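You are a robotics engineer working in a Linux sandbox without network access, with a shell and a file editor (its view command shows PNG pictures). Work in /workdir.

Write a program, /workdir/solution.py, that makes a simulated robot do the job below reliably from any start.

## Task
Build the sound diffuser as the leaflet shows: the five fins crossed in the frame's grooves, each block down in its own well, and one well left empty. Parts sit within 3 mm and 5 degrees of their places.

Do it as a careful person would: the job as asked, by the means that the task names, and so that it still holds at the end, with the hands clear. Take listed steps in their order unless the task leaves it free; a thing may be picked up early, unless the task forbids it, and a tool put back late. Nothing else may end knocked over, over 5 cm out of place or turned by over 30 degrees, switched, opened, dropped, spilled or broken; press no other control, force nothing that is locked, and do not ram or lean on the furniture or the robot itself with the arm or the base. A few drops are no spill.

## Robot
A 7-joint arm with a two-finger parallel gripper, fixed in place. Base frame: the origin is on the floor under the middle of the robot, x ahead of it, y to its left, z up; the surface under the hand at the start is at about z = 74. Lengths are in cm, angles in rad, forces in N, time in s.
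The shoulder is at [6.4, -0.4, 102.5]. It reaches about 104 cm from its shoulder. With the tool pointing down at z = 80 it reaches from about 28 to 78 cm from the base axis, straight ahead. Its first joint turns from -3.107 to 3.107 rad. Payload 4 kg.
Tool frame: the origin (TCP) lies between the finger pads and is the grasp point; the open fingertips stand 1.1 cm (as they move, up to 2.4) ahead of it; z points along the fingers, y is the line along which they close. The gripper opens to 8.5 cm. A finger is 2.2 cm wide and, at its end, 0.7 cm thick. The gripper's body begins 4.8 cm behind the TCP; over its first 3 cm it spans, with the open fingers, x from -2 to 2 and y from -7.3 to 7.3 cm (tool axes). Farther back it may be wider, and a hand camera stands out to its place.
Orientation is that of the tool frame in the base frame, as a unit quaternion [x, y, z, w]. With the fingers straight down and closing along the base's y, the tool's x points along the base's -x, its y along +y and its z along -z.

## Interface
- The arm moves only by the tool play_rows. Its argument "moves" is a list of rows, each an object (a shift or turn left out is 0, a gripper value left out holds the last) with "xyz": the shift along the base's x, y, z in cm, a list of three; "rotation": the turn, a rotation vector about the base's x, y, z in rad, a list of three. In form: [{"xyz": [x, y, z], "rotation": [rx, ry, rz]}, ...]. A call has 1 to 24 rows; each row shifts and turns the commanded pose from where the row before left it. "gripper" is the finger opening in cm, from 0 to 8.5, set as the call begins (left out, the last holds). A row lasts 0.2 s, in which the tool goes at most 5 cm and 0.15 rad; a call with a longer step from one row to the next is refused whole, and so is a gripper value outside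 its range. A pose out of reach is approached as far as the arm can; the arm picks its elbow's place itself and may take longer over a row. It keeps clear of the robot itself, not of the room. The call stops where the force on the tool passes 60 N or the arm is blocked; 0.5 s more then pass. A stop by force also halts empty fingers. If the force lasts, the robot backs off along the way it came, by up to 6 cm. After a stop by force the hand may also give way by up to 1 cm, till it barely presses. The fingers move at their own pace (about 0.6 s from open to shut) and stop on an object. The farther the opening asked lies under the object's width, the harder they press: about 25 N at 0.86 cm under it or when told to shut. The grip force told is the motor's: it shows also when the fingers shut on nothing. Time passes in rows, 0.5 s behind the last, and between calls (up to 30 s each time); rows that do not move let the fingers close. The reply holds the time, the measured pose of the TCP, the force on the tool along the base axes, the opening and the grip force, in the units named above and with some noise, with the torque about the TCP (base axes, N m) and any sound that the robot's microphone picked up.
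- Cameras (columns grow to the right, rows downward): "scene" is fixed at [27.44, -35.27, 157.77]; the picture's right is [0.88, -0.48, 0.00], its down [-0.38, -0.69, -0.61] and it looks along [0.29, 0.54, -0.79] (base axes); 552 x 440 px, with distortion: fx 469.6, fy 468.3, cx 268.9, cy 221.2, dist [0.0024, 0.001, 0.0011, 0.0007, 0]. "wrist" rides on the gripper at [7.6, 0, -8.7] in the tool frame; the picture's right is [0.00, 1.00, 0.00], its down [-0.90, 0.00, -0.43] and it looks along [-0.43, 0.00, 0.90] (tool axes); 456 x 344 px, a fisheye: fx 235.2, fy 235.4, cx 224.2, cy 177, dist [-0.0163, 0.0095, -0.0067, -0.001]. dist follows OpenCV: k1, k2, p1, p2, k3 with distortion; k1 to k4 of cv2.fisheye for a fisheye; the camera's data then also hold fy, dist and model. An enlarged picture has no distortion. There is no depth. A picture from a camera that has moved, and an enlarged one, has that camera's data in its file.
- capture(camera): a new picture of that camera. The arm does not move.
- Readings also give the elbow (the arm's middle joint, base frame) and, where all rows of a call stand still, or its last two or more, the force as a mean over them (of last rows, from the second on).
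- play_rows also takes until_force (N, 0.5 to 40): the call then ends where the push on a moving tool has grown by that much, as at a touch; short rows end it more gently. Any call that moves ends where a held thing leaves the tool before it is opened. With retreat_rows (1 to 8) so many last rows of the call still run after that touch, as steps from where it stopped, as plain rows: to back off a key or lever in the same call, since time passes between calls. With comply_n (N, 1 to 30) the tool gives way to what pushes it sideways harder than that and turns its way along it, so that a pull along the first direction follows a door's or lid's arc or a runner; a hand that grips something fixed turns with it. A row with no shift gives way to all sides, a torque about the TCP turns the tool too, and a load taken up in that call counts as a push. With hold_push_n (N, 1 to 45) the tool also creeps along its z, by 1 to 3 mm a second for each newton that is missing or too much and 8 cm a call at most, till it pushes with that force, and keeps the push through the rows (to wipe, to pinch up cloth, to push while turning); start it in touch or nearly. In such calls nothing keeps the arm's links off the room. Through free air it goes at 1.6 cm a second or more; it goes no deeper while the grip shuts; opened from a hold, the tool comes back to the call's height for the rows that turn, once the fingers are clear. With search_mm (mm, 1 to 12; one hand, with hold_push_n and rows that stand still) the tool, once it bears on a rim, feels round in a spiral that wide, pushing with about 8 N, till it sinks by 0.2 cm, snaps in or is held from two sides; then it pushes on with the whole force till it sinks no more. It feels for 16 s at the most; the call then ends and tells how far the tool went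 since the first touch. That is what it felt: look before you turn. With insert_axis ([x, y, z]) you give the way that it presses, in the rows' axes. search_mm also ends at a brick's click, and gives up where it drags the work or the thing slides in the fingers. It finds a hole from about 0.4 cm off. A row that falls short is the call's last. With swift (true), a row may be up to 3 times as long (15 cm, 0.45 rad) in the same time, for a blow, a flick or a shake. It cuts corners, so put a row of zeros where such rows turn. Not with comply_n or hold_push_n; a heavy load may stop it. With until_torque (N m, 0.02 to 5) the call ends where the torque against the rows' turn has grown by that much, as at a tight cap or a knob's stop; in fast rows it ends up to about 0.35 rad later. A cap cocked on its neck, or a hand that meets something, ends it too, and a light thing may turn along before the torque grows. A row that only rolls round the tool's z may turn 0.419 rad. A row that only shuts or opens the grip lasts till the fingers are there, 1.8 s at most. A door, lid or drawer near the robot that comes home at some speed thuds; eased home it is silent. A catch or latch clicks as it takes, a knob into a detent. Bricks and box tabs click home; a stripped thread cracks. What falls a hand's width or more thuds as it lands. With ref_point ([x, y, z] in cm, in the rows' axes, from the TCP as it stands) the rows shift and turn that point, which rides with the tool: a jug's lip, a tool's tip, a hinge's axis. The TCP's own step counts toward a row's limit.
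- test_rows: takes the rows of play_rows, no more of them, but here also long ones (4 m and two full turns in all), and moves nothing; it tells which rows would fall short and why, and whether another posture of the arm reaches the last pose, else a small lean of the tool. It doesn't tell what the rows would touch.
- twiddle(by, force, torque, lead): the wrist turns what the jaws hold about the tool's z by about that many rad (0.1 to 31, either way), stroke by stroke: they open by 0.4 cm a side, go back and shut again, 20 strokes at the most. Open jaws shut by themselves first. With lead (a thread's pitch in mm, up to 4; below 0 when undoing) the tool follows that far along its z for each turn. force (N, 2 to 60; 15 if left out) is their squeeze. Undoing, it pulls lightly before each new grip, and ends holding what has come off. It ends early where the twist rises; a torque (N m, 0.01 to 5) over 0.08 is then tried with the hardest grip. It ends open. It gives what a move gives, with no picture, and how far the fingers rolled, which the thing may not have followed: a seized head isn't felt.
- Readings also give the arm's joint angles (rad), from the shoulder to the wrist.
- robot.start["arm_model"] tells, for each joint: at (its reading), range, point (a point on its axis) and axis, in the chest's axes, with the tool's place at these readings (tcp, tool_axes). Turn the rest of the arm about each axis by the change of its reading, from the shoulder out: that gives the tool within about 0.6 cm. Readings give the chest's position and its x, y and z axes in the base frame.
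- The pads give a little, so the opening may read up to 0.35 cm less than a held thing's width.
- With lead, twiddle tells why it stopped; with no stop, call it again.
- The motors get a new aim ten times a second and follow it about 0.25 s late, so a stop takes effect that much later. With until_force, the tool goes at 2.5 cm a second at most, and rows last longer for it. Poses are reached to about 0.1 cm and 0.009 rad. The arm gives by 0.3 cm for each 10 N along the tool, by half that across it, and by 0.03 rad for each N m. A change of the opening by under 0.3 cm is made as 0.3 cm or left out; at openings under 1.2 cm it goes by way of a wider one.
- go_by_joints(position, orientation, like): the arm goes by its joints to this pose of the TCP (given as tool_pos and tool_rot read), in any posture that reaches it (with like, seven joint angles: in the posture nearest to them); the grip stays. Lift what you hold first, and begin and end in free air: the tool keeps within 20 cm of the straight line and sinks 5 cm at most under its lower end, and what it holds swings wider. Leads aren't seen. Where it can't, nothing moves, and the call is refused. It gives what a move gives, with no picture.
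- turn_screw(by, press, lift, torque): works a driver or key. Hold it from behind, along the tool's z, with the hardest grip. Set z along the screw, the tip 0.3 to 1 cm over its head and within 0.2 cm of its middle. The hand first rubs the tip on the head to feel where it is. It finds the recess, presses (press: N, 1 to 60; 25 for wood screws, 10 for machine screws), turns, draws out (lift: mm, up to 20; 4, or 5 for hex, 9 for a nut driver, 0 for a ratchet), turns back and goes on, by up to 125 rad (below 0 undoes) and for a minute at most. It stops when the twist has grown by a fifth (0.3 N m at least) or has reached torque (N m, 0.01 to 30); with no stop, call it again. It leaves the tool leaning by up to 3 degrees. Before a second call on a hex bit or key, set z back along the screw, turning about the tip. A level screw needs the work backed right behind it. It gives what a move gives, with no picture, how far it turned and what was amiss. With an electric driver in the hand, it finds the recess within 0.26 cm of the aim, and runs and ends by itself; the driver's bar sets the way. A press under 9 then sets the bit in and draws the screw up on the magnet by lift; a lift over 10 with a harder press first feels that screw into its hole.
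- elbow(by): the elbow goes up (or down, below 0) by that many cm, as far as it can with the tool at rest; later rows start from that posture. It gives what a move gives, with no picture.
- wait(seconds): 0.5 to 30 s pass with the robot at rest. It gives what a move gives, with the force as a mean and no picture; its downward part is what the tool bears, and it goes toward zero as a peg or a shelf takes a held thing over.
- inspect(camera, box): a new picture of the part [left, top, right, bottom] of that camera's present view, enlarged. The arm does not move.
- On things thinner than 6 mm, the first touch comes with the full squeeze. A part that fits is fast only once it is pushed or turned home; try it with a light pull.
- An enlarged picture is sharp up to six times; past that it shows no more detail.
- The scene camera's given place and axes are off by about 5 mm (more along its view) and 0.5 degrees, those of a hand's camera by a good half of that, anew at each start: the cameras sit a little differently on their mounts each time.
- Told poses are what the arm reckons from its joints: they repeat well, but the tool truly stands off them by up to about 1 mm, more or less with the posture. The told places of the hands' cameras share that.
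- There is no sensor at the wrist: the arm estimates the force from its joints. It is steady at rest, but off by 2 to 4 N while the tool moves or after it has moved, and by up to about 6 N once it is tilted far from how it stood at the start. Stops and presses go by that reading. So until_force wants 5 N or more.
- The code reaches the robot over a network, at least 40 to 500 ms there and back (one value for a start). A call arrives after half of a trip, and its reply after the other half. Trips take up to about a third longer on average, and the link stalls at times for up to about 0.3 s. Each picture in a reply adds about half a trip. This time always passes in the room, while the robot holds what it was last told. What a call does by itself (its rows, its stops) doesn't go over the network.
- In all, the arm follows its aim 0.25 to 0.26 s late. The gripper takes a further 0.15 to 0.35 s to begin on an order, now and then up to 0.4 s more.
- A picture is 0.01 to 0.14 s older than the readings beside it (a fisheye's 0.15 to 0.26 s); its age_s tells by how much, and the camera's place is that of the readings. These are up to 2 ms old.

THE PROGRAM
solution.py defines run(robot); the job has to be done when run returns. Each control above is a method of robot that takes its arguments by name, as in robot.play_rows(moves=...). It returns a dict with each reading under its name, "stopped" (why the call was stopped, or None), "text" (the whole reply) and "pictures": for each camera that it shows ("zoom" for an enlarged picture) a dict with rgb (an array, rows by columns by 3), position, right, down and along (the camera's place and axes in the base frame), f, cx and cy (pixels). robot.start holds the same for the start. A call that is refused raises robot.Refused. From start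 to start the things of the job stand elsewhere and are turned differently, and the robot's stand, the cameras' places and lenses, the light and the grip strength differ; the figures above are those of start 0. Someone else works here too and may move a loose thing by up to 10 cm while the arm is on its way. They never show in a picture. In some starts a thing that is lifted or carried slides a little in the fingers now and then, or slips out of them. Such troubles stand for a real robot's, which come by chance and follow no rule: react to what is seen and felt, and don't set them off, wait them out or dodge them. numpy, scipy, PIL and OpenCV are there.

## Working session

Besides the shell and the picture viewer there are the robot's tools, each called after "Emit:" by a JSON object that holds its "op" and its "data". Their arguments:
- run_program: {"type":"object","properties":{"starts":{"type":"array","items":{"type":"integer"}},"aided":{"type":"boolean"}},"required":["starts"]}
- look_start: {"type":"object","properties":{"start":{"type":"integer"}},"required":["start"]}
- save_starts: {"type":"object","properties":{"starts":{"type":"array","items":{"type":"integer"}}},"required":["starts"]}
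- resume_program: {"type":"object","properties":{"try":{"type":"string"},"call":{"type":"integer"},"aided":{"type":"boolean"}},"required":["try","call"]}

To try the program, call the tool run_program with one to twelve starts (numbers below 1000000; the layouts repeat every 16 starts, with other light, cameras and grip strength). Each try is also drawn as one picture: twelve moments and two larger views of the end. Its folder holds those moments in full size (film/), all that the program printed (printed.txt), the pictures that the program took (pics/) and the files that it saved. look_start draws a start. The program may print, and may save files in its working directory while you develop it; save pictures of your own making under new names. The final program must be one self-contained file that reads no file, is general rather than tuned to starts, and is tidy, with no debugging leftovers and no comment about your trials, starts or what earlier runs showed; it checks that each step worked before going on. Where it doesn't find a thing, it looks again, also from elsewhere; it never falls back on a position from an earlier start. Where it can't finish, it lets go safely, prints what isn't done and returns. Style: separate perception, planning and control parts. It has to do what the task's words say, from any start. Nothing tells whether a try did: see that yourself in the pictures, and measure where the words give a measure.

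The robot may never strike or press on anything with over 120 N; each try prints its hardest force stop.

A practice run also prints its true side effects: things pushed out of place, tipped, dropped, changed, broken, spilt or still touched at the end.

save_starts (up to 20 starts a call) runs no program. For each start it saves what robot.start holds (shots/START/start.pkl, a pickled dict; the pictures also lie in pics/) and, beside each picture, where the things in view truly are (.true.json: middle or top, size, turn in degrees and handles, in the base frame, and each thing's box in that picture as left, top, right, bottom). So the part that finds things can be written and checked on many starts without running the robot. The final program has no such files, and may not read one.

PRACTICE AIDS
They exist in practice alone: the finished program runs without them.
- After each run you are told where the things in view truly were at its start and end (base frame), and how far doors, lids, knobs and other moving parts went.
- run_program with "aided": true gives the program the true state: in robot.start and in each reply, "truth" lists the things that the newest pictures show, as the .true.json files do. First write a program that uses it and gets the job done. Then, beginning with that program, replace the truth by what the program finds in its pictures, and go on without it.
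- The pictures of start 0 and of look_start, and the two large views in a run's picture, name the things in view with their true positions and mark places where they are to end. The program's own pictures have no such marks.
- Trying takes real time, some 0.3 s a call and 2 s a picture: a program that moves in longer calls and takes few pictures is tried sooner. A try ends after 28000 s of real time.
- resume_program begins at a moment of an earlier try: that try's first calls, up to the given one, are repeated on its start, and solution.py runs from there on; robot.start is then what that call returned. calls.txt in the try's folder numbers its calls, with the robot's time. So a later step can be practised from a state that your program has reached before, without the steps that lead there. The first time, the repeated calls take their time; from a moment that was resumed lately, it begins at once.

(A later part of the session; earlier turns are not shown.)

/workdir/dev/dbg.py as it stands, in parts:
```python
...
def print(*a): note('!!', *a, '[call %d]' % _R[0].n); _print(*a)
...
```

Emit:
{"op": "run_program", "data": {"starts": [2016,2017,2018,2019,2020,2021,2022,2023,2024,2025,2027,2031], "aided": false}}

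```text
start 2016: the program ran to its end; ended at 1261 s after 634 calls; force stops 0; side effects: none; picture: runs/030_start2016/film.png
truly, at the start (base frame, cm): long fin middle [49.7, -10.0, 76.2], turned -90.0 degrees; long fin middle [54.7, -10.0, 76.2], turned -90.0 degrees; short fin middle [59.7, -10.0, 76.2], turned -90.0 degrees; short fin middle [64.7, -10.0, 76.2], turned -90.0 degrees; short fin middle [69.7, -10.0, 76.2], turned -90.0 degrees; cream block middle [41.1, 48.5, 76.7], turned 102.0 degrees; cream block middle [48.2, 40.6, 77.2], turned 84.0 degrees; cream block middle [41.2, 23.0, 76.3], turned 75.0 degrees; orange block middle [56.3, 45.0, 78.2], turned -90.0 degrees; orange block middle [56.3, 37.5, 78.2], turned -90.0 degrees; orange block middle [56.3, 30.0, 78.2], turned -90.0 degrees; teal block middle [63.9, 45.0, 79.2], turned -90.0 degrees; teal block middle [62.5, 38.8, 79.2], turned 6.0 degrees; teal block middle [66.3, 30.0, 79.2], turned -94.0 degrees; brown block middle [71.5, 45.0, 80.2], turned -90.0 degrees; brown block middle [71.5, 37.5, 80.2], turned -90.0 degrees
truly, at the end (base frame, cm): long fin middle [62.9, 14.1, 77.0], turned 90.0 degrees; long fin middle [58.4, 14.0, 77.0], turned 90.0 degrees; short fin middle [60.7, 18.5, 77.0], turned 0.0 degrees; short fin middle [60.7, 14.1, 77.0], turned -180.0 degrees; short fin middle [60.7, 9.7, 77.0], turned 0.0 degrees; cream block middle [65.1, 16.3, 78.0], turned 90.0 degrees; cream block middle [56.3, 7.4, 78.0], turned 1.0 degrees; cream block middle [56.2, 20.7, 78.0], turned 90.0 degrees; orange block middle [65.1, 7.4, 79.0], turned 0.0 degrees; orange block middle [60.6, 20.7, 79.0], turned -89.0 degrees; orange block middle [56.3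, 11.9, 79.0], turned 0.0 degrees; teal block middle [60.7, 7.4, 80.0], turned 0.0 degrees; teal block middle [65.1, 20.6, 80.0], turned 0.0 degrees; teal block middle [56.2, 16.3, 80.0], turned 0.0 degrees; brown block middle [65.0, 11.9, 81.0], turned 0.0 degrees; brown block middle [60.7, 16.3, 81.0], turned -90.0 degrees
orange block (0, 1): the part slipped out of the fingers
teal block (1, 0): the part slipped out of the fingers

start 2017: the program ran to its end; ended at 1091 s after 549 calls; force stops 0; side effects: none; picture: runs/030_start2017/film.png
truly, at the start (base frame, cm): long fin middle [49.7, -10.0, 76.2], turned -90.0 degrees; long fin middle [54.7, -10.0, 76.2], turned -90.0 degrees; short fin middle [59.7, -10.0, 76.2], turned -90.0 degrees; short fin middle [64.7, -10.0, 76.2], turned -90.0 degrees; short fin middle [69.7, -10.0, 76.2], turned -90.0 degrees; cream block middle [39.3, 48.7, 76.3], turned -59.0 degrees; cream block middle [48.7, 37.5, 77.2], turned -90.0 degrees; cream block middle [44.5, 28.8, 77.2], turned 129.0 degrees; orange block middle [53.9, 43.8, 78.2], turned -57.0 degrees; orange block middle [56.3, 37.5, 78.2], turned -90.0 degrees; orange block middle [56.3, 30.0, 78.2], turned -90.0 degrees; teal block middle [63.9, 45.0, 79.2], turned -90.0 degrees; teal block middle [65.5, 37.2, 79.2], turned -63.0 degrees; teal block middle [66.1, 28.3, 79.2], turned 16.0 degrees; brown block middle [74.3, 44.7, 80.2], turned 44.0 degrees; brown block middle [71.5, 37.5, 80.2], turned -90.0 degrees
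truly, at the end (base frame, cm): long fin middle [62.8, 14.1, 77.0], turned 90.0 degrees; long fin middle [58.4, 14.1, 77.0], turned -90.0 degrees; short fin middle [60.6, 18.5, 77.0], turned 0.0 degrees; short fin middle [60.6, 14.1, 77.0], turned 180.0 degrees; short fin middle [60.6, 9.7, 77.0], turned 0.0 degrees; cream block middle [56.2, 7.5, 78.0], turned -90.0 degrees; cream block middle [56.2, 20.7, 78.0], turned -90.0 degrees; cream block middle [64.9, 16.3, 78.0], turned 90.0 degrees; orange block middle [56.2, 11.9, 79.0], turned -89.0 degrees; orange block middle [60.6, 20.7, 79.0], turned -90.0 degrees; orange block middle [65.0, 7.5, 79.0], turned -90.0 degrees; teal block middle [65.0, 20.6, 80.0], turned -90.0 degrees; teal block middle [60.6, 7.5, 80.0], turned -90.0 degrees; teal block middle [56.2, 16.3, 80.0], turned 90.0 degrees; brown block middle [65.0, 11.9, 81.0], turned 90.0 degrees; brown block middle [60.5, 16.3, 81.0], turned -90.0 degrees

start 2018: the program ran to its end; ended at 966 s after 556 calls; force stops 0; side effects: none; picture: runs/030_start2018/film.png
truly, at the start (base frame, cm): long fin middle [54.7, -40.0, 76.2], turned -90.0 degrees; long fin middle [59.7, -40.0, 76.2], turned -90.0 degrees; short fin middle [64.7, -40.0, 76.2], turned -90.0 degrees; short fin middle [69.7, -40.0, 76.2], turned -90.0 degrees; short fin middle [74.7, -40.0, 76.2], turned -90.0 degrees; cream block middle [42.8, 18.5, 76.3], turned 130.0 degrees; cream block middle [52.3, 13.3, 77.2], turned 49.0 degrees; cream block middle [39.3, -3.3, 76.3], turned -131.0 degrees; orange block middle [61.3, 15.0, 78.2], turned -90.0 degrees; orange block middle [56.8, 6.9, 78.2], turned 83.0 degrees; orange block middle [61.3, 0.0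, 78.2], turned -90.0 degrees; teal block middle [68.3, 18.6, 79.2], turned -89.0 degrees; teal block middle [68.9, 10.3, 79.2], turned 170.0 degrees; teal block middle [68.8, -2.0, 79.2], turned -139.0 degrees; brown block middle [76.9, 18.8, 80.2], turned 67.0 degrees; brown block middle [76.5, 7.5, 80.2], turned -90.0 degrees
truly, at the end (base frame, cm): long fin middle [63.4, -16.0, 77.0], turned 90.0 degrees; long fin middle [67.8, -15.9, 77.0], turned 90.0 degrees; short fin middle [65.7, -20.3, 77.0], turned 0.0 degrees; short fin middle [65.7, -15.9, 77.0], turned -180.0 degrees; short fin middle [65.7, -11.5, 77.0], turned 0.0 degrees; cream block middle [61.3, -9.3, 78.0], turned 91.0 degrees; cream block middle [61.3, -22.6, 78.0], turned 90.0 degrees; cream block middle [70.1, -13.7, 78.0], turned -90.0 degrees; orange block middle [61.2, -18.2, 79.0], turned 0.0 degrees; orange block middle [65.7, -9.3, 79.0], turned 90.0 degrees; orange block middle [70.1, -22.6, 79.0], turned -90.0 degrees; teal block middle [70.0, -9.3, 80.0], turned -90.0 degrees; teal block middle [65.7, -22.5, 80.0], turned 180.0 degrees; teal block middle [61.2, -13.8, 80.0], turned -90.0 degrees; brown block middle [70.1, -18.1, 81.0], turned 90.0 degrees; brown block middle [65.6, -13.7, 81.0], turned -89.0 degrees

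start 2019: the program ran to its end; ended at 982 s after 582 calls; force stops 0; side effects: none; picture: runs/030_start2019/film.png
truly, at the start (base frame, cm): long fin middle [49.7, -25.0, 76.2], turned -90.0 degrees; long fin middle [54.7, -25.0, 76.2], turned -90.0 degrees; short fin middle [59.7, -25.0, 76.2], turned -90.0 degrees; short fin middle [64.7, -25.0, 76.2], turned -90.0 degrees; short fin middle [69.7, -25.0, 76.2], turned -90.0 degrees; cream block middle [35.7, 38.1, 76.3], turned 166.0 degrees; cream block middle [35.6, 15.5, 76.3], turned -79.0 degrees; cream block middle [41.2, 14.6, 75.9], turned 98.0 degrees; orange block middle [51.9, 40.1, 77.3], turned -160.0 degrees; orange block middle [56.3, 22.5, 78.2], turned -90.0 degrees; orange block middle [58.8, 15.1, 78.2], turned 119.0 degrees; teal block middle [63.9, 30.0, 79.2], turned -90.0 degrees; teal block middle [63.9, 22.5, 79.2], turned -90.0 degrees; teal block middle [66.5, 15.2, 79.2], turned -7.0 degrees; brown block middle [69.7, 31.2, 80.2], turned 102.0 degrees; brown block middle [69.6, 22.7, 80.2], turned -171.0 degrees
truly, at the end (base frame, cm): long fin middle [62.9, -1.0, 77.0], turned 90.0 degrees; long fin middle [58.5, -1.0, 77.0], turned 90.0 degrees; short fin middle [60.7, -1.0, 77.0], turned 0.0 degrees; short fin middle [60.7, -5.4, 77.0], turned -180.0 degrees; short fin middle [60.7, 3.4, 77.0], turned -180.0 degrees; cream block middle [56.3, -7.6, 78.0], turned 180.0 degrees; cream block middle [56.3, 5.6, 78.0], turned 1.0 degrees; cream block middle [65.1, 1.3, 78.0], turned -90.0 degrees; orange block middle [65.1, -7.7, 79.0], turned -90.0 degrees; orange block middle [56.3, -3.2, 79.0], turned 0.0 degrees; orange block middle [60.7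, 5.6, 79.0], turned 90.0 degrees; teal block middle [60.8, -7.6, 80.0], turned -90.0 degrees; teal block middle [65.1, 5.6, 80.0], turned -90.0 degrees; teal block middle [56.4, 1.3, 80.0], turned 0.0 degrees; brown block middle [65.1, -3.1, 81.0], turned 90.0 degrees; brown block middle [60.7, 1.3, 81.0], turned 180.0 degrees

start 2020: the program ran to its end; ended at 1020 s after 562 calls; force stops 0; side effects: none; picture: runs/030_start2020/film.png
truly, at the start (base frame, cm): long fin middle [49.7, -10.0, 76.2], turned -90.0 degrees; long fin middle [54.7, -10.0, 76.2], turned -90.0 degrees; short fin middle [59.7, -10.0, 76.2], turned -90.0 degrees; short fin middle [64.7, -10.0, 76.2], turned -90.0 degrees; short fin middle [69.7, -10.0, 76.2], turned -90.0 degrees; cream block middle [43.1, 50.8, 76.8], turned 172.0 degrees; cream block middle [44.6, 38.3, 77.2], turned 47.0 degrees; cream block middle [41.9, 25.1, 76.8], turned -157.0 degrees; orange block middle [51.5, 55.5, 77.3], turned 66.0 degrees; orange block middle [55.4, 41.2, 78.2], turned 94.0 degrees; orange block middle [57.0, 33.5, 78.2], turned -175.0 degrees; teal block middle [65.0, 44.6, 79.2], turned 100.0 degrees; teal block middle [63.9, 37.5, 79.2], turned -90.0 degrees; teal block middle [63.9, 30.0, 79.2], turned -90.0 degrees; brown block middle [77.2, 43.6, 80.2], turned -116.0 degrees; brown block middle [71.5, 37.5, 80.2], turned -90.0 degrees
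truly, at the end (base frame, cm): long fin middle [63.0, 14.0, 77.0], turned 90.0 degrees; long fin middle [58.5, 14.0, 77.0], turned 90.0 degrees; short fin middle [60.7, 9.5, 77.0], turned -180.0 degrees; short fin middle [60.7, 13.9, 77.0], turned 180.0 degrees; short fin middle [60.7, 18.4, 77.0], turned 180.0 degrees; cream block middle [56.3, 20.6, 78.0], turned -180.0 degrees; cream block middle [56.4, 7.4, 78.0], turned 0.0 degrees; cream block middle [65.1, 16.1, 78.0], turned -90.0 degrees; orange block middle [65.1, 7.4, 79.0], turned 0.0 degrees; orange block middle [56.3, 11.7, 79.0], turned -180.0 degrees; orange block middle [60.7, 20.6, 79.0], turned -180.0 degrees; teal block middle [65.1, 20.6, 80.0], turned 90.0 degrees; teal block middle [60.8, 7.3, 80.0], turned -90.0 degrees; teal block middle [56.4, 16.2, 80.0], turned -90.0 degrees; brown block middle [65.1, 11.7, 81.0], turned -91.0 degrees; brown block middle [60.7, 16.3, 81.0], turned -90.0 degrees

start 2021: the program ran to its end; ended at 1930 s after 844 calls; force stops 0; side effects: none; picture: runs/030_start2021/film.png
truly, at the start (base frame, cm): long fin middle [49.7, -10.0, 76.2], turned -90.0 degrees; long fin middle [54.7, -10.0, 76.2], turned -90.0 degrees; short fin middle [59.7, -10.0, 76.2], turned -90.0 degrees; short fin middle [64.7, -10.0, 76.2], turned -90.0 degrees; short fin middle [69.7, -10.0, 76.2], turned -90.0 degrees; cream block middle [50.2, 44.1, 77.2], turned 8.0 degrees; cream block middle [41.2, 36.7, 76.7], turned 72.0 degrees; cream block middle [48.2, 26.7, 77.2], turned -27.0 degrees; orange block middle [53.7, 52.6, 77.3], turned -65.0 degrees; orange block middle [56.3, 37.5, 78.2], turned -90.0 degrees; orange block middle [56.3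, 30.0, 78.2], turned -90.0 degrees; teal block middle [67.0, 46.4, 79.2], turned 115.0 degrees; teal block middle [64.1, 38.7, 79.2], turned 138.0 degrees; teal block middle [63.9, 30.0, 79.2], turned -90.0 degrees; brown block middle [74.7, 46.5, 80.2], turned -89.0 degrees; brown block middle [71.2, 39.7, 80.2], turned 89.0 degrees
truly, at the end (base frame, cm): long fin middle [62.9, 14.1, 77.0], turned 90.0 degrees; long fin middle [58.4, 14.1, 77.0], turned 90.0 degrees; short fin middle [60.6, 9.7, 77.0], turned 180.0 degrees; short fin middle [60.6, 14.1, 77.0], turned 0.0 degrees; short fin middle [60.6, 18.5, 77.0], turned 0.0 degrees; cream block middle [56.3, 7.5, 78.0], turned -90.0 degrees; cream block middle [65.0, 16.3, 78.0], turned 0.0 degrees; cream block middle [56.2, 20.7, 78.0], turned 1.0 degrees; orange block middle [65.1, 7.5, 79.0], turned -89.0 degrees; orange block middle [60.7, 20.7, 79.0], turned -90.0 degrees; orange block middle [56.2, 12.0, 79.0], turned 1.0 degrees; teal block middle [60.6, 7.5, 80.0], turned 1.0 degrees; teal block middle [56.2, 16.3, 80.0], turned -180.0 degrees; teal block middle [65.1, 20.7, 80.0], turned -90.0 degrees; brown block middle [60.7, 16.3, 81.0], turned 0.0 degrees; brown block middle [65.1, 11.9, 81.0], turned 0.0 degrees
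cream block (0, 0): one of the cream parts is not where it was
orange block (2, 0): the part slipped out of the fingers
teal block (0, 2): the part slipped out of the fingers
teal block (1, 0): the part slipped out of the fingers
teal block (1, 0): the part slipped out of the fingers
teal block (1, 0): the part slipped out of the fingers
brown block (1, 2): the part slipped out of the fingers

start 2022: the program ran to its end; ended at 1096 s after 587 calls; force stops 0; side effects: none; picture: runs/030_start2022/film.png
truly, at the start (base frame, cm): long fin middle [49.7, -10.0, 76.2], turned -90.0 degrees; long fin middle [54.7, -10.0, 76.2], turned -90.0 degrees; short fin middle [59.7, -10.0, 76.2], turned -90.0 degrees; short fin middle [64.7, -10.0, 76.2], turned -90.0 degrees; short fin middle [69.7, -10.0, 76.2], turned -90.0 degrees; cream block middle [52.3, 56.6, 76.3], turned 159.0 degrees; cream block middle [39.7, 40.4, 75.9], turned 84.0 degrees; cream block middle [45.2, 27.1, 77.2], turned -62.0 degrees; orange block middle [56.3, 45.0, 78.2], turned -90.0 degrees; orange block middle [55.2, 37.1, 78.2], turned 85.0 degrees; orange block middle [57.8, 29.0, 78.2], turned 60.0 degrees; teal block middle [63.9, 45.0, 79.2], turned -90.0 degrees; teal block middle [63.9, 37.5, 79.2], turned -90.0 degrees; teal block middle [64.7, 31.0, 79.2], turned -37.0 degrees; brown block middle [73.2, 47.8, 80.2], turned 100.0 degrees; brown block middle [71.5, 37.5, 80.2], turned -90.0 degrees
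truly, at the end (base frame, cm): long fin middle [62.9, 14.1, 77.0], turned 90.0 degrees; long fin middle [58.4, 14.1, 77.0], turned -90.0 degrees; short fin middle [60.6, 9.7, 77.0], turned 0.0 degrees; short fin middle [60.7, 14.0, 77.0], turned -180.0 degrees; short fin middle [60.7, 18.4, 77.0], turned 180.0 degrees; cream block middle [56.2, 20.7, 78.0], turned -179.0 degrees; cream block middle [65.0, 16.2, 78.0], turned -90.0 degrees; cream block middle [56.2, 7.5, 78.0], turned -90.0 degrees; orange block middle [65.0, 7.5, 79.0], turned -90.0 degrees; orange block middle [56.2, 11.9, 79.0], turned 90.0 degrees; orange block middle [60.6, 20.6, 79.0], turned -1.0 degrees; teal block middle [65.1, 20.6, 80.0], turned -90.0 degrees; teal block middle [60.7, 7.5, 80.0], turned -91.0 degrees; teal block middle [56.2, 16.2, 80.0], turned 0.0 degrees; brown block middle [65.1, 11.9, 81.0], turned 180.0 degrees; brown block middle [60.6, 16.2, 81.0], turned -90.0 degrees

start 2023: the program ran to its end; ended at 1619 s after 786 calls; force stops 0; side effects: none; picture: runs/030_start2023/film.png
truly, at the start (base frame, cm): long fin middle [54.7, -30.0, 76.2], turned -90.0 degrees; long fin middle [59.7, -30.0, 76.2], turned -90.0 degrees; short fin middle [64.7, -30.0, 76.2], turned -90.0 degrees; short fin middle [69.7, -30.0, 76.2], turned -90.0 degrees; short fin middle [74.7, -30.0, 76.2], turned -90.0 degrees; cream block middle [39.3, 26.3, 76.3], turned 125.0 degrees; cream block middle [47.1, 17.1, 76.9], turned 48.0 degrees; cream block middle [54.3, 7.0, 77.2], turned -78.0 degrees; orange block middle [50.9, 33.1, 77.3], turned -95.0 degrees; orange block middle [60.1, 20.1, 78.2], turned 87.0 degrees; orange block middle [61.4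, 7.9, 78.2], turned -143.0 degrees; teal block middle [68.9, 25.0, 79.2], turned -90.0 degrees; teal block middle [68.9, 17.5, 79.2], turned -90.0 degrees; teal block middle [68.9, 10.0, 79.2], turned -90.0 degrees; brown block middle [74.7, 27.7, 80.2], turned -6.0 degrees; brown block middle [78.7, 20.5, 80.2], turned 163.0 degrees
truly, at the end (base frame, cm): long fin middle [68.0, -6.0, 77.0], turned 90.0 degrees; long fin middle [63.5, -6.0, 77.0], turned 90.0 degrees; short fin middle [65.8, -10.4, 77.0], turned 0.0 degrees; short fin middle [65.8, -6.1, 77.0], turned 0.0 degrees; short fin middle [65.8, -1.6, 77.0], turned -180.0 degrees; cream block middle [61.4, 0.5, 78.0], turned -180.0 degrees; cream block middle [70.2, -3.9, 78.0], turned 0.0 degrees; cream block middle [61.4, -12.7, 78.0], turned -90.0 degrees; orange block middle [65.8, 0.6, 79.0], turned -90.0 degrees; orange block middle [61.3, -8.3, 79.0], turned -179.0 degrees; orange block middle [70.2, -12.7, 79.0], turned 180.0 degrees; teal block middle [70.2, 0.6, 80.0], turned -90.0 degrees; teal block middle [65.7, -12.6, 80.0], turned -91.0 degrees; teal block middle [61.4, -3.9, 80.0], turned 0.0 degrees; brown block middle [65.7, -3.9, 81.0], turned 0.0 degrees; brown block middle [70.2, -8.2, 81.0], turned -90.0 degrees
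long fin (0,): the part slipped out of the fingers
cream block (2, 2): the part slipped out of the fingers
cream block (2, 2): the fingers met something on the way down

start 2024: the program ran to its end; ended at 983 s after 555 calls; force stops 0; side effects: none; picture: runs/030_start2024/film.png
truly, at the start (base frame, cm): long fin middle [54.7, -25.0, 76.2], turned -90.0 degrees; long fin middle [59.7, -25.0, 76.2], turned -90.0 degrees; short fin middle [64.7, -25.0, 76.2], turned -90.0 degrees; short fin middle [69.7, -25.0, 76.2], turned -90.0 degrees; short fin middle [74.7, -25.0, 76.2], turned -90.0 degrees; cream block middle [49.9, 29.7, 77.2], turned 119.0 degrees; cream block middle [55.1, 21.4, 77.2], turned -9.0 degrees; cream block middle [46.9, 14.0, 76.8], turned 10.0 degrees; orange block middle [58.0, 32.2, 78.2], turned 91.0 degrees; orange block middle [61.3, 22.5, 78.2], turned -90.0 degrees; orange block middle [61.3, 15.0, 78.2], turned -90.0 degrees; teal block middle [68.9, 30.0, 79.2], turned -90.0 degrees; teal block middle [68.9, 22.5, 79.2], turned -90.0 degrees; teal block middle [68.9, 15.0, 79.2], turned -90.0 degrees; brown block middle [89.3, 34.7, 75.9], turned -179.0 degrees; brown block middle [74.1, 27.2, 80.2], turned 90.0 degrees
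truly, at the end (base frame, cm): long fin middle [67.9, -1.0, 77.0], turned 90.0 degrees; long fin middle [63.5, -1.0, 77.0], turned 90.0 degrees; short fin middle [65.7, -5.4, 77.0], turned -180.0 degrees; short fin middle [65.7, -1.0, 77.0], turned -180.0 degrees; short fin middle [65.7, 3.5, 77.0], turned 180.0 degrees; cream block middle [61.3, 5.7, 78.0], turned 90.0 degrees; cream block middle [61.3, -7.6, 78.0], turned 0.0 degrees; cream block middle [70.1, 1.3, 78.0], turned 90.0 degrees; orange block middle [61.3, -3.2, 79.0], turned 90.0 degrees; orange block middle [70.1, -7.6, 79.0], turned -90.0 degrees; orange block middle [65.7, 5.6, 79.0], turned -91.0 degrees; teal block middle [70.1, 5.6, 80.0], turned -90.0 degrees; teal block middle [65.7, -7.6, 80.0], turned -90.0 degrees; teal block middle [61.3, 1.3, 80.0], turned 0.0 degrees; brown block middle [70.1, -3.2, 81.0], turned -90.0 degrees; brown block middle [65.7, 1.2, 81.0], turned 90.0 degrees

start 2025: the program ran to its end; ended at 1059 s after 577 calls; force stops 0; side effects: none; picture: runs/030_start2025/film.png
truly, at the start (base frame, cm): long fin middle [49.7, -50.0, 76.2], turned -90.0 degrees; long fin middle [54.7, -50.0, 76.2], turned -90.0 degrees; short fin middle [59.7, -50.0, 76.2], turned -90.0 degrees; short fin middle [64.7, -50.0, 76.2], turned -90.0 degrees; short fin middle [69.7, -50.0, 76.2], turned -90.0 degrees; cream block middle [44.6, 7.3, 77.2], turned 36.0 degrees; cream block middle [49.3, -6.3, 77.2], turned 127.0 degrees; cream block middle [40.6, -8.4, 76.3], turned -180.0 degrees; orange block middle [56.3, 5.0, 78.2], turned -90.0 degrees; orange block middle [56.3, -2.5, 78.2], turned -90.0 degrees; orange block middle [56.3, -10.0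, 78.2], turned -90.0 degrees; teal block middle [62.5, 4.2, 79.2], turned -162.0 degrees; teal block middle [63.9, -2.5, 79.2], turned -90.0 degrees; teal block middle [65.3, -11.6, 79.2], turned -118.0 degrees; brown block middle [80.0, 13.1, 76.4], turned 147.0 degrees; brown block middle [69.5, 0.0, 80.2], turned -179.0 degrees
truly, at the end (base frame, cm): long fin middle [58.4, -25.9, 77.0], turned -90.0 degrees; long fin middle [62.8, -25.9, 77.0], turned 90.0 degrees; short fin middle [60.7, -30.4, 77.0], turned 0.0 degrees; short fin middle [60.7, -25.9, 77.0], turned -180.0 degrees; short fin middle [60.7, -21.5, 77.0], turned 0.0 degrees; cream block middle [56.2, -32.5, 78.0], turned 0.0 degrees; cream block middle [56.3, -19.3, 78.0], turned 90.0 degrees; cream block middle [65.1, -23.7, 78.0], turned -90.0 degrees; orange block middle [56.3, -28.1, 79.0], turned 0.0 degrees; orange block middle [65.1, -32.5, 79.0], turned -90.0 degrees; orange block middle [60.7, -19.3, 79.0], turned -89.0 degrees; teal block middle [56.3, -23.7, 80.0], turned -180.0 degrees; teal block middle [60.6, -32.5, 80.0], turned 90.0 degrees; teal block middle [65.0, -19.3, 80.0], turned -180.0 degrees; brown block middle [65.1, -28.1, 81.0], turned -180.0 degrees; brown block middle [60.6, -23.7, 81.0], turned 180.0 degrees

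start 2027: the program ran to its end; ended at 1003 s after 557 calls; force stops 0; side effects: none; picture: runs/030_start2027/film.png
truly, at the start (base frame, cm): long fin middle [49.7, -20.0, 76.2], turned -90.0 degrees; long fin middle [54.7, -20.0, 76.2], turned -90.0 degrees; short fin middle [59.7, -20.0, 76.2], turned -90.0 degrees; short fin middle [64.7, -20.0, 76.2], turned -90.0 degrees; short fin middle [69.7, -20.0, 76.2], turned -90.0 degrees; cream block middle [42.5, 46.1, 76.3], turned 152.0 degrees; cream block middle [30.2, 25.9, 76.3], turned -3.0 degrees; cream block middle [35.3, 13.8, 76.3], turned 74.0 degrees; orange block middle [53.0, 43.0, 75.9], turned -97.0 degrees; orange block middle [52.2, 28.6, 78.2], turned -68.0 degrees; orange block middle [56.3, 20.0, 78.2], turned -90.0 degrees; teal block middle [63.6, 37.9, 79.2], turned 65.0 degrees; teal block middle [63.9, 27.5, 79.2], turned -90.0 degrees; teal block middle [63.9, 20.0, 79.2], turned -90.0 degrees; brown block middle [73.9, 35.1, 80.2], turned -143.0 degrees; brown block middle [73.9, 28.0, 80.2], turned -116.0 degrees
truly, at the end (base frame, cm): long fin middle [62.9, 3.9, 77.0], turned 90.0 degrees; long fin middle [58.4, 3.9, 77.0], turned -90.0 degrees; short fin middle [60.7, -0.5, 77.0], turned -180.0 degrees; short fin middle [60.7, 3.9, 77.0], turned 0.0 degrees; short fin middle [60.7, 8.4, 77.0], turned -180.0 degrees; cream block middle [56.3, -2.7, 78.0], turned 90.0 degrees; cream block middle [56.3, 10.5, 78.0], turned -90.0 degrees; cream block middle [65.1, 6.1, 78.0], turned 90.0 degrees; orange block middle [65.1, -2.7, 79.0], turned -90.0 degrees; orange block middle [60.7, 10.5, 79.0], turned -90.0 degrees; orange block middle [56.3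, 1.8, 79.0], turned 1.0 degrees; teal block middle [65.0, 10.6, 80.0], turned 0.0 degrees; teal block middle [56.3, 6.1, 80.0], turned 0.0 degrees; teal block middle [60.7, -2.6, 80.0], turned -90.0 degrees; brown block middle [65.1, 1.8, 81.0], turned -90.0 degrees; brown block middle [60.6, 6.1, 81.0], turned -180.0 degrees

start 2031: the program ran to its end; ended at 1052 s after 585 calls; force stops 0; side effects: none; picture: runs/030_start2031/film.png
truly, at the start (base frame, cm): long fin middle [49.7, -40.0, 76.2], turned -90.0 degrees; long fin middle [54.7, -40.0, 76.2], turned -90.0 degrees; short fin middle [59.7, -40.0, 76.2], turned -90.0 degrees; short fin middle [64.7, -40.0, 76.2], turned -90.0 degrees; short fin middle [69.7, -40.0, 76.2], turned -90.0 degrees; cream block middle [37.2, 16.6, 76.3], turned 33.0 degrees; cream block middle [48.7, 7.5, 77.2], turned -90.0 degrees; cream block middle [41.2, 1.8, 76.7], turned 46.0 degrees; orange block middle [48.3, 27.1, 77.3], turned 12.0 degrees; orange block middle [56.0, 11.1, 78.2], turned 66.0 degrees; orange block middle [56.3, 0.0, 78.2], turned -90.0 degrees; teal block middle [63.9, 15.0, 79.2], turned -90.0 degrees; teal block middle [66.3, 7.7, 79.2], turned -3.0 degrees; teal block middle [63.2, -2.0, 79.2], turned 0.0 degrees; brown block middle [71.6, 17.0, 80.2], turned 0.0 degrees; brown block middle [73.7, 7.2, 80.2], turned -134.0 degrees
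truly, at the end (base frame, cm): long fin middle [58.5, -16.0, 77.0], turned 90.0 degrees; long fin middle [62.9, -16.0, 77.0], turned 90.0 degrees; short fin middle [60.8, -20.5, 77.0], turned 0.0 degrees; short fin middle [60.8, -16.1, 77.0], turned -180.0 degrees; short fin middle [60.8, -11.7, 77.0], turned 180.0 degrees; cream block middle [56.4, -9.4, 78.0], turned 90.0 degrees; cream block middle [56.4, -22.7, 78.0], turned -90.0 degrees; cream block middle [65.2, -13.9, 78.0], turned 90.0 degrees; orange block middle [65.2, -22.6, 79.0], turned 0.0 degrees; orange block middle [56.4, -18.3, 79.0], turned -180.0 degrees; orange block middle [60.8, -9.4, 79.0], turned -90.0 degrees; teal block middle [65.1, -9.5, 80.0], turned -90.0 degrees; teal block middle [56.4, -13.9, 80.0], turned 90.0 degrees; teal block middle [60.8, -22.6, 80.0], turned -1.0 degrees; brown block middle [60.7, -13.9, 81.0], turned 0.0 degrees; brown block middle [65.1, -18.3, 81.0], turned -180.0 degrees
teal block (2, 3): the part slipped out of the fingers
```

```bash
cd /workdir; ls runs/030_start2021 runs/030_start2021/film; for d in runs/030_*; do echo "== $d"; cat $d/printed.txt; done; md5sum solution.py
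```

```text
runs/030_start2021:
calls.txt
film
film.png
pics
printed.txt
solution.py

runs/030_start2021/film:
00_0s.png
01_117s.png
02_214s.png
03_390s.png
04_545s.png
05_801s.png
06_895s.png
07_1141s.png
08_1301s.png
09_1579s.png
10_1715s.png
11_1930s.png
== runs/030_start2016
orange block (0, 1): the part slipped out of the fingers
teal block (1, 0): the part slipped out of the fingers
== runs/030_start2017
== runs/030_start2018
== runs/030_start2019
== runs/030_start2020
== runs/030_start2021
cream block (0, 0): one of the cream parts is not where it was
orange block (2, 0): the part slipped out of the fingers
teal block (0, 2): the part slipped out of the fingers
teal block (1, 0): the part slipped out of the fingers
teal block (1, 0): the part slipped out of the fingers
teal block (1, 0): the part slipped out of the fingers
brown block (1, 2): the part slipped out of the fingers
== runs/030_start2022
== runs/030_start2023
long fin (0,): the part slipped out of the fingers
cream block (2, 2): the part slipped out of the fingers
cream block (2, 2): the fingers met something on the way down
== runs/030_start2024
== runs/030_start2025
== runs/030_start2027
== runs/030_start2031
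teal block (2, 3): the part slipped out of the fingers
773260b8b35e232450b733e297b96ab2  solution.py
```

View /workdir/runs/030_start2021/film.png

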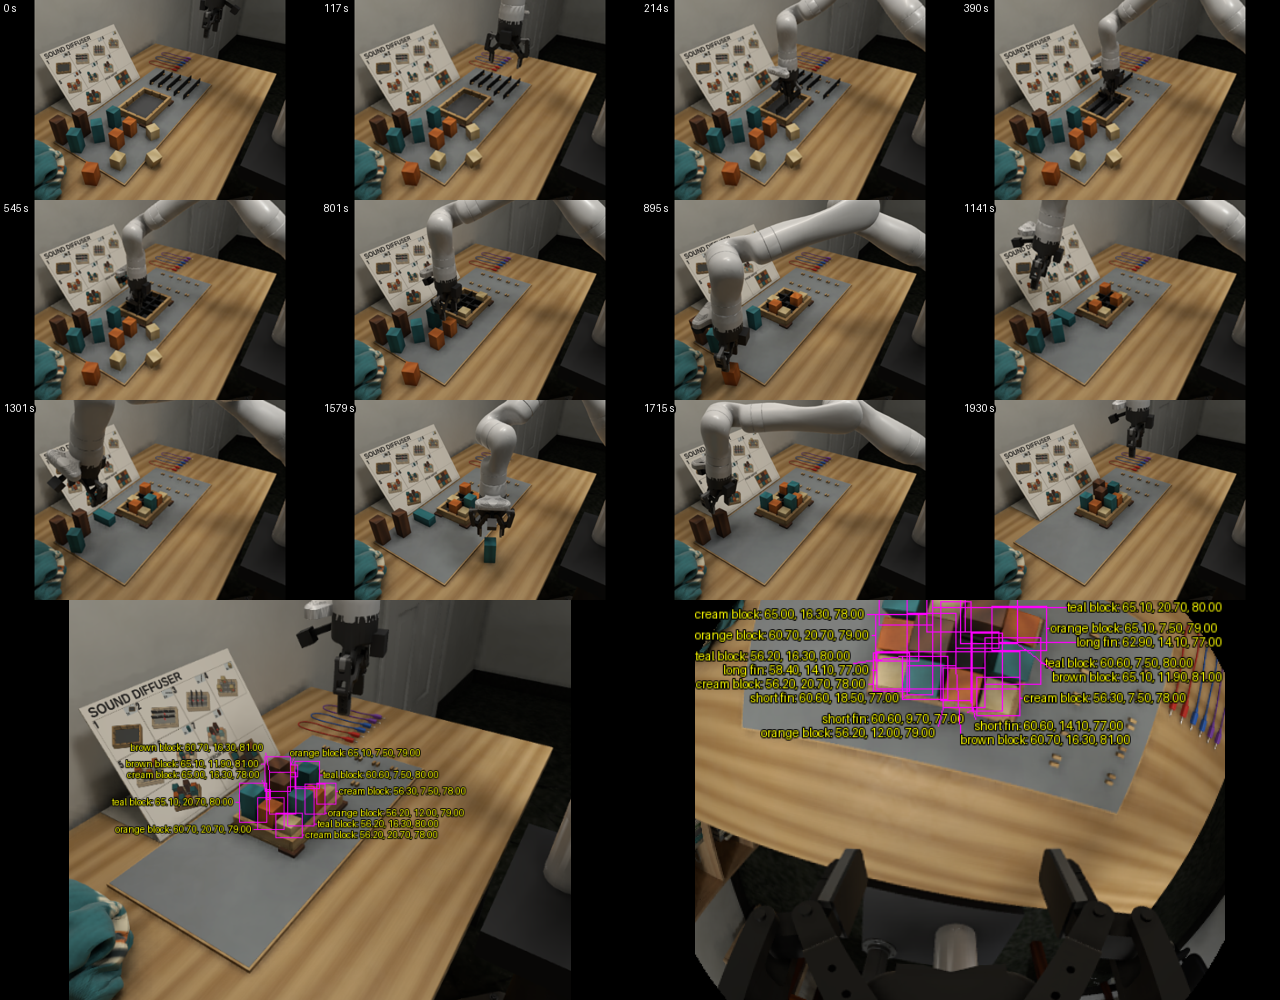

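```bash
mkdir -p /tmp/chk; cat > /tmp/chk/c.py <<'E'
import numpy as np
C={0:(60.7,14),1:(60.7,14),2:(65.7,-16),3:(60.7,-1),4:(60.7,14),5:(60.7,14),6:(60.7,14),7:(65.7,-6),8:(65.7,-1),9:(60.7,-26),11:(60.7,4),15:(60.7,-16)}
D={
2016:"62.9 14.1 77 90;58.4 14.0 77 90;60.7 18.5 77 0;60.7 14.1 77 -180;60.7 9.7 77 0;65.1 16.3 78 90;56.3 7.4 78 1;56.2 20.7 78 90;65.1 7.4 79 0;60.6 20.7 79 -89;56.3 11.9 79 0;60.7 7.4 80 0;65.1 20.6 80 0;56.2 16.3 80 0;65.0 11.9 81 0;60.7 16.3 81 -90",
2017:"62.8 14.1 77 90;58.4 14.1 77 -90;60.6 18.5 77 0;60.6 14.1 77 180;60.6 9.7 77 0;56.2 7.5 78 -90;56.2 20.7 78 -90;64.9 16.3 78 90;56.2 11.9 79 -89;60.6 20.7 79 -90;65.0 7.5 79 -90;65.0 20.6 80 -90;60.6 7.5 80 -90;56.2 16.3 80 90;65.0 11.9 81 90;60.5 16.3 81 -90",
2018:"63.4 -16.0 77 90;67.8 -15.9 77 90;65.7 -20.3 77 0;65.7 -15.9 77 -180;65.7 -11.5 77 0;61.3 -9.3 78 91;61.3 -22.6 78 90;70.1 -13.7 78 -90;61.2 -18.2 79 0;65.7 -9.3 79 90;70.1 -22.6 79 -90;70.0 -9.3 80 -90;65.7 -22.5 80 180;61.2 -13.8 80 -90;70.1 -18.1 81 90;65.6 -13.7 81 -89",
2019:"62.9 -1.0 77 90;58.5 -1.0 77 90;60.7 -1.0 77 0;60.7 -5.4 77 -180;60.7 3.4 77 -180;56.3 -7.6 78 180;56.3 5.6 78 1;65.1 1.3 78 -90;65.1 -7.7 79 -90;56.3 -3.2 79 0;60.7 5.6 79 90;60.8 -7.6 80 -90;65.1 5.6 80 -90;56.4 1.3 80 0;65.1 -3.1 81 90;60.7 1.3 81 180",
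2020:"63.0 14.0 77 90;58.5 14.0 77 90;60.7 9.5 77 -180;60.7 13.9 77 180;60.7 18.4 77 180;56.3 20.6 78 -180;56.4 7.4 78 0;65.1 16.1 78 -90;65.1 7.4 79 0;56.3 11.7 79 -180;60.7 20.6 79 -180;65.1 20.6 80 90;60.8 7.3 80 -90;56.4 16.2 80 -90;65.1 11.7 81 -91;60.7 16.3 81 -90",
2021:"62.9 14.1 77 90;58.4 14.1 77 90;60.6 9.7 77 180;60.6 14.1 77 0;60.6 18.5 77 0;56.3 7.5 78 -90;65.0 16.3 78 0;56.2 20.7 78 1;65.1 7.5 79 -89;60.7 20.7 79 -90;56.2 12.0 79 1;60.6 7.5 80 1;56.2 16.3 80 -180;65.1 20.7 80 -90;60.7 16.3 81 0;65.1 11.9 81 0",
2022:"62.9 14.1 77 90;58.4 14.1 77 -90;60.6 9.7 77 0;60.7 14.0 77 -180;60.7 18.4 77 180;56.2 20.7 78 -179;65.0 16.2 78 -90;56.2 7.5 78 -90;65.0 7.5 79 -90;56.2 11.9 79 90;60.6 20.6 79 -1;65.1 20.6 80 -90;60.7 7.5 80 -91;56.2 16.2 80 0;65.1 11.9 81 180;60.6 16.2 81 -90",
2023:"68.0 -6.0 77 90;63.5 -6.0 77 90;65.8 -10.4 77 0;65.8 -6.1 77 0;65.8 -1.6 77 -180;61.4 0.5 78 -180;70.2 -3.9 78 0;61.4 -12.7 78 -90;65.8 0.6 79 -90;61.3 -8.3 79 -179;70.2 -12.7 79 180;70.2 0.6 80 -90;65.7 -12.6 80 -91;61.4 -3.9 80 0;65.7 -3.9 81 0;70.2 -8.2 81 -90",
2024:"67.9 -1.0 77 90;63.5 -1.0 77 90;65.7 -5.4 77 -180;65.7 -1.0 77 -180;65.7 3.5 77 180;61.3 5.7 78 90;61.3 -7.6 78 0;70.1 1.3 78 90;61.3 -3.2 79 90;70.1 -7.6 79 -90;65.7 5.6 79 -91;70.1 5.6 80 -90;65.7 -7.6 80 -90;61.3 1.3 80 0;70.1 -3.2 81 -90;65.7 1.2 81 90",
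2025:"58.4 -25.9 77 -90;62.8 -25.9 77 90;60.7 -30.4 77 0;60.7 -25.9 77 -180;60.7 -21.5 77 0;56.2 -32.5 78 0;56.3 -19.3 78 90;65.1 -23.7 78 -90;56.3 -28.1 79 0;65.1 -32.5 79 -90;60.7 -19.3 79 -89;56.3 -23.7 80 -180;60.6 -32.5 80 90;65.0 -19.3 80 -180;65.1 -28.1 81 -180;60.6 -23.7 81 180",
2027:"62.9 3.9 77 90;58.4 3.9 77 -90;60.7 -0.5 77 -180;60.7 3.9 77 0;60.7 8.4 77 -180;56.3 -2.7 78 90;56.3 10.5 78 -90;65.1 6.1 78 90;65.1 -2.7 79 -90;60.7 10.5 79 -90;56.3 1.8 79 1;65.0 10.6 80 0;56.3 6.1 80 0;60.7 -2.6 80 -90;65.1 1.8 81 -90;60.6 6.1 81 -180",
2031:"58.5 -16.0 77 90;62.9 -16.0 77 90;60.8 -20.5 77 0;60.8 -16.1 77 -180;60.8 -11.7 77 180;56.4 -9.4 78 90;56.4 -22.7 78 -90;65.2 -13.9 78 90;65.2 -22.6 79 0;56.4 -18.3 79 -180;60.8 -9.4 79 -90;65.1 -9.5 80 -90;56.4 -13.9 80 90;60.8 -22.6 80 -1;60.7 -13.9 81 0;65.1 -18.3 81 -180"}
kinds=['L']*2+['S']*3+['c']*3+['o']*3+['t']*3+['b']*2
plan=["tcbo","ob.t","ctoc"]
Z=dict(L=77,S=77,c=78,o=79,t=80,b=81)
T={k:[] for k in Z}
T['L']=[(2.225,0),(-2.225,0)];T['S']=[(0,4.45),(0,0),(0,-4.45)]
for r,row in enumerate(plan):
    for c,k in enumerate(row):
        if k!='.':T[k].append((4.45-4.45*r,6.675-4.45*c))
for s,t in D.items():
    P=np.array([[float(v) for v in p.split()] for p in t.split(';')]);cx,cy=C[s%16];used=set();w=0;a=0
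    for k,p in zip(kinds,P):
        d=[np.linalg.norm([p[0]-cx-x,p[1]-cy-y,p[2]-Z[k]]) for x,y in T[k]];i=int(np.argmin(d));used.add((k,i));w=max(w,d[i]);a=max(a,abs((p[3]+45)%90-45))
    print(s,'places filled',len(used),'worst mm %.1f'%(w*10),'worst deg',a)
E
python /tmp/chk/c.py; cd /workdir; cmp solution.py runs/030_start2031/solution.py && echo same; sed -n 1,40p solution.py; grep -nE "^# ?-|^# =" solution.py; grep -niE "start [0-9]|trial|debug|earlier run|todo" solution.py
```

```text
2016 places filled 16 worst mm 2.0 worst deg 1.0
2017 places filled 16 worst mm 2.6 worst deg 1.0
2018 places filled 16 worst mm 1.8 worst deg 1.0
2019 places filled 16 worst mm 1.7 worst deg 1.0
2020 places filled 16 worst mm 1.7 worst deg 1.0
2021 places filled 16 worst mm 2.3 worst deg 1.0
2022 places filled 16 worst mm 2.3 worst deg 1.0
2023 places filled 16 worst mm 2.3 worst deg 1.0
2024 places filled 16 worst mm 0.9 worst deg 1.0
2025 places filled 16 worst mm 2.0 worst deg 1.0
2027 places filled 16 worst mm 1.8 worst deg 1.0
2031 places filled 16 worst mm 2.0 worst deg 1.0
same
"""Builds the sound diffuser: five fins crossed in the frame, then eleven blocks in their wells.

Parts of this file: geometry, models of the kit and the hand, perception, planning, control, the job.
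Lengths are in cm, angles in rad, forces in N. A pose is a 4 x 4 matrix.
"""
import itertools
from collections import Counter
from dataclasses import dataclass, field, replace
from functools import cached_property, lru_cache

import cv2
import numpy as np
from scipy import ndimage
from scipy.optimize import least_squares, linear_sum_assignment
from scipy.spatial import cKDTree
from scipy.spatial.transform import Rotation


class Trouble(Exception):
    """A step did not work out."""


# ======================================================================================================
# Geometry
# ======================================================================================================

X, Y, Z = np.eye(3)


def unit(v):
    v = np.asarray(v, float)
    return v / np.maximum(np.linalg.norm(v, axis=-1, keepdims=True), 1e-12)


def wrap(angle):
    return (angle + np.pi) % (2 * np.pi) - np.pi


def turn(vector):
    return cv2.Rodrigues(np.asarray(vector, float))[0]
23:# ======================================================================================================
25:# ======================================================================================================
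167:# ======================================================================================================
169:# ======================================================================================================
317:# ======================================================================================================
319:# ======================================================================================================
511:# ======================================================================================================
513:# ======================================================================================================
662:# ======================================================================================================
664:# ======================================================================================================
1063:# ======================================================================================================
1065:# ======================================================================================================
1208:# ======================================================================================================
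1210:# ======================================================================================================
1605:# ======================================================================================================
1607:# ======================================================================================================
1745:# ======================================================================================================
1747:# ======================================================================================================
480:        def residuals(trial):
481:            misses = [search.residuals(place(trial, n)) for n, search in searches.items()]
482:            return np.concatenate(misses + [trial / spread])
```

View /workdir/runs/030_start2023/film.png

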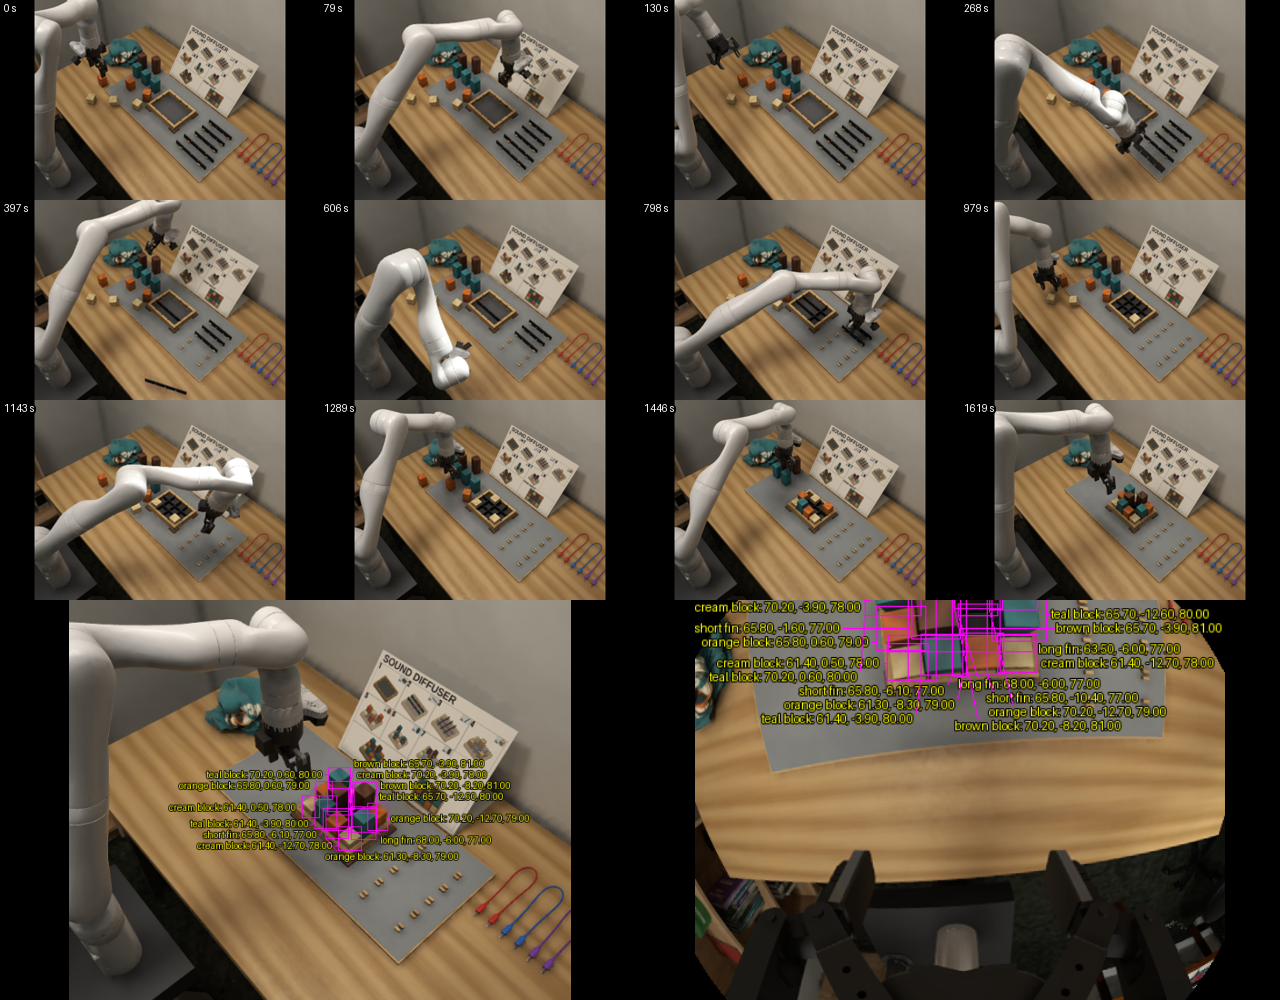

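```bash
cd /workdir; for n in $(ls runs | cut -d_ -f1 | sort -u); do d=$(ls -d runs/${n}_* | head -1); echo "$n tries=$(ls -d runs/${n}_* | wc -l) first=$d lines=$(wc -l < $d/solution.py) truth=$(grep -c truth $d/solution.py) calls=$(wc -l < $d/calls.txt)"; done
```

```text
005 tries=1 first=runs/005_start10 lines=47 truth=3 calls=38
006 tries=8 first=runs/006_start1 lines=47 truth=3 calls=32
012 tries=4 first=runs/012_start18 lines=1812 truth=3 calls=519
013 tries=4 first=runs/013_start23 lines=1847 truth=3 calls=523
014 tries=4 first=runs/014_start12 lines=1904 truth=3 calls=344
015 tries=4 first=runs/015_start1 lines=1934 truth=3 calls=923
016 tries=4 first=runs/016_start1 lines=2019 truth=3 calls=309
017 tries=4 first=runs/017_start0 lines=2020 truth=3 calls=881
018 tries=4 first=runs/018_start11 lines=2133 truth=3 calls=572
019 tries=8 first=runs/019_start15 lines=2152 truth=3 calls=345
020 tries=12 first=runs/020_start100 lines=2147 truth=3 calls=543
021 tries=8 first=runs/021_start103 lines=2171 truth=3 calls=582
022 tries=12 first=runs/022_start128 lines=2175 truth=3 calls=576
023 tries=12 first=runs/023_start208 lines=2180 truth=3 calls=869
024 tries=1 first=runs/024_start208 lines=2197 truth=3 calls=688
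025 tries=1 first=runs/025_start208 lines=2216 truth=3 calls=755
026 tries=1 first=runs/026_start208 lines=2267 truth=3 calls=748
027 tries=1 first=runs/027_start208 lines=2269 truth=3 calls=606
028 tries=12 first=runs/028_start220 lines=2231 truth=3 calls=589
029 tries=12 first=runs/029_start1001 lines=2231 truth=3 calls=555
030 tries=12 first=runs/030_start2016 lines=2160 truth=0 calls=634
```

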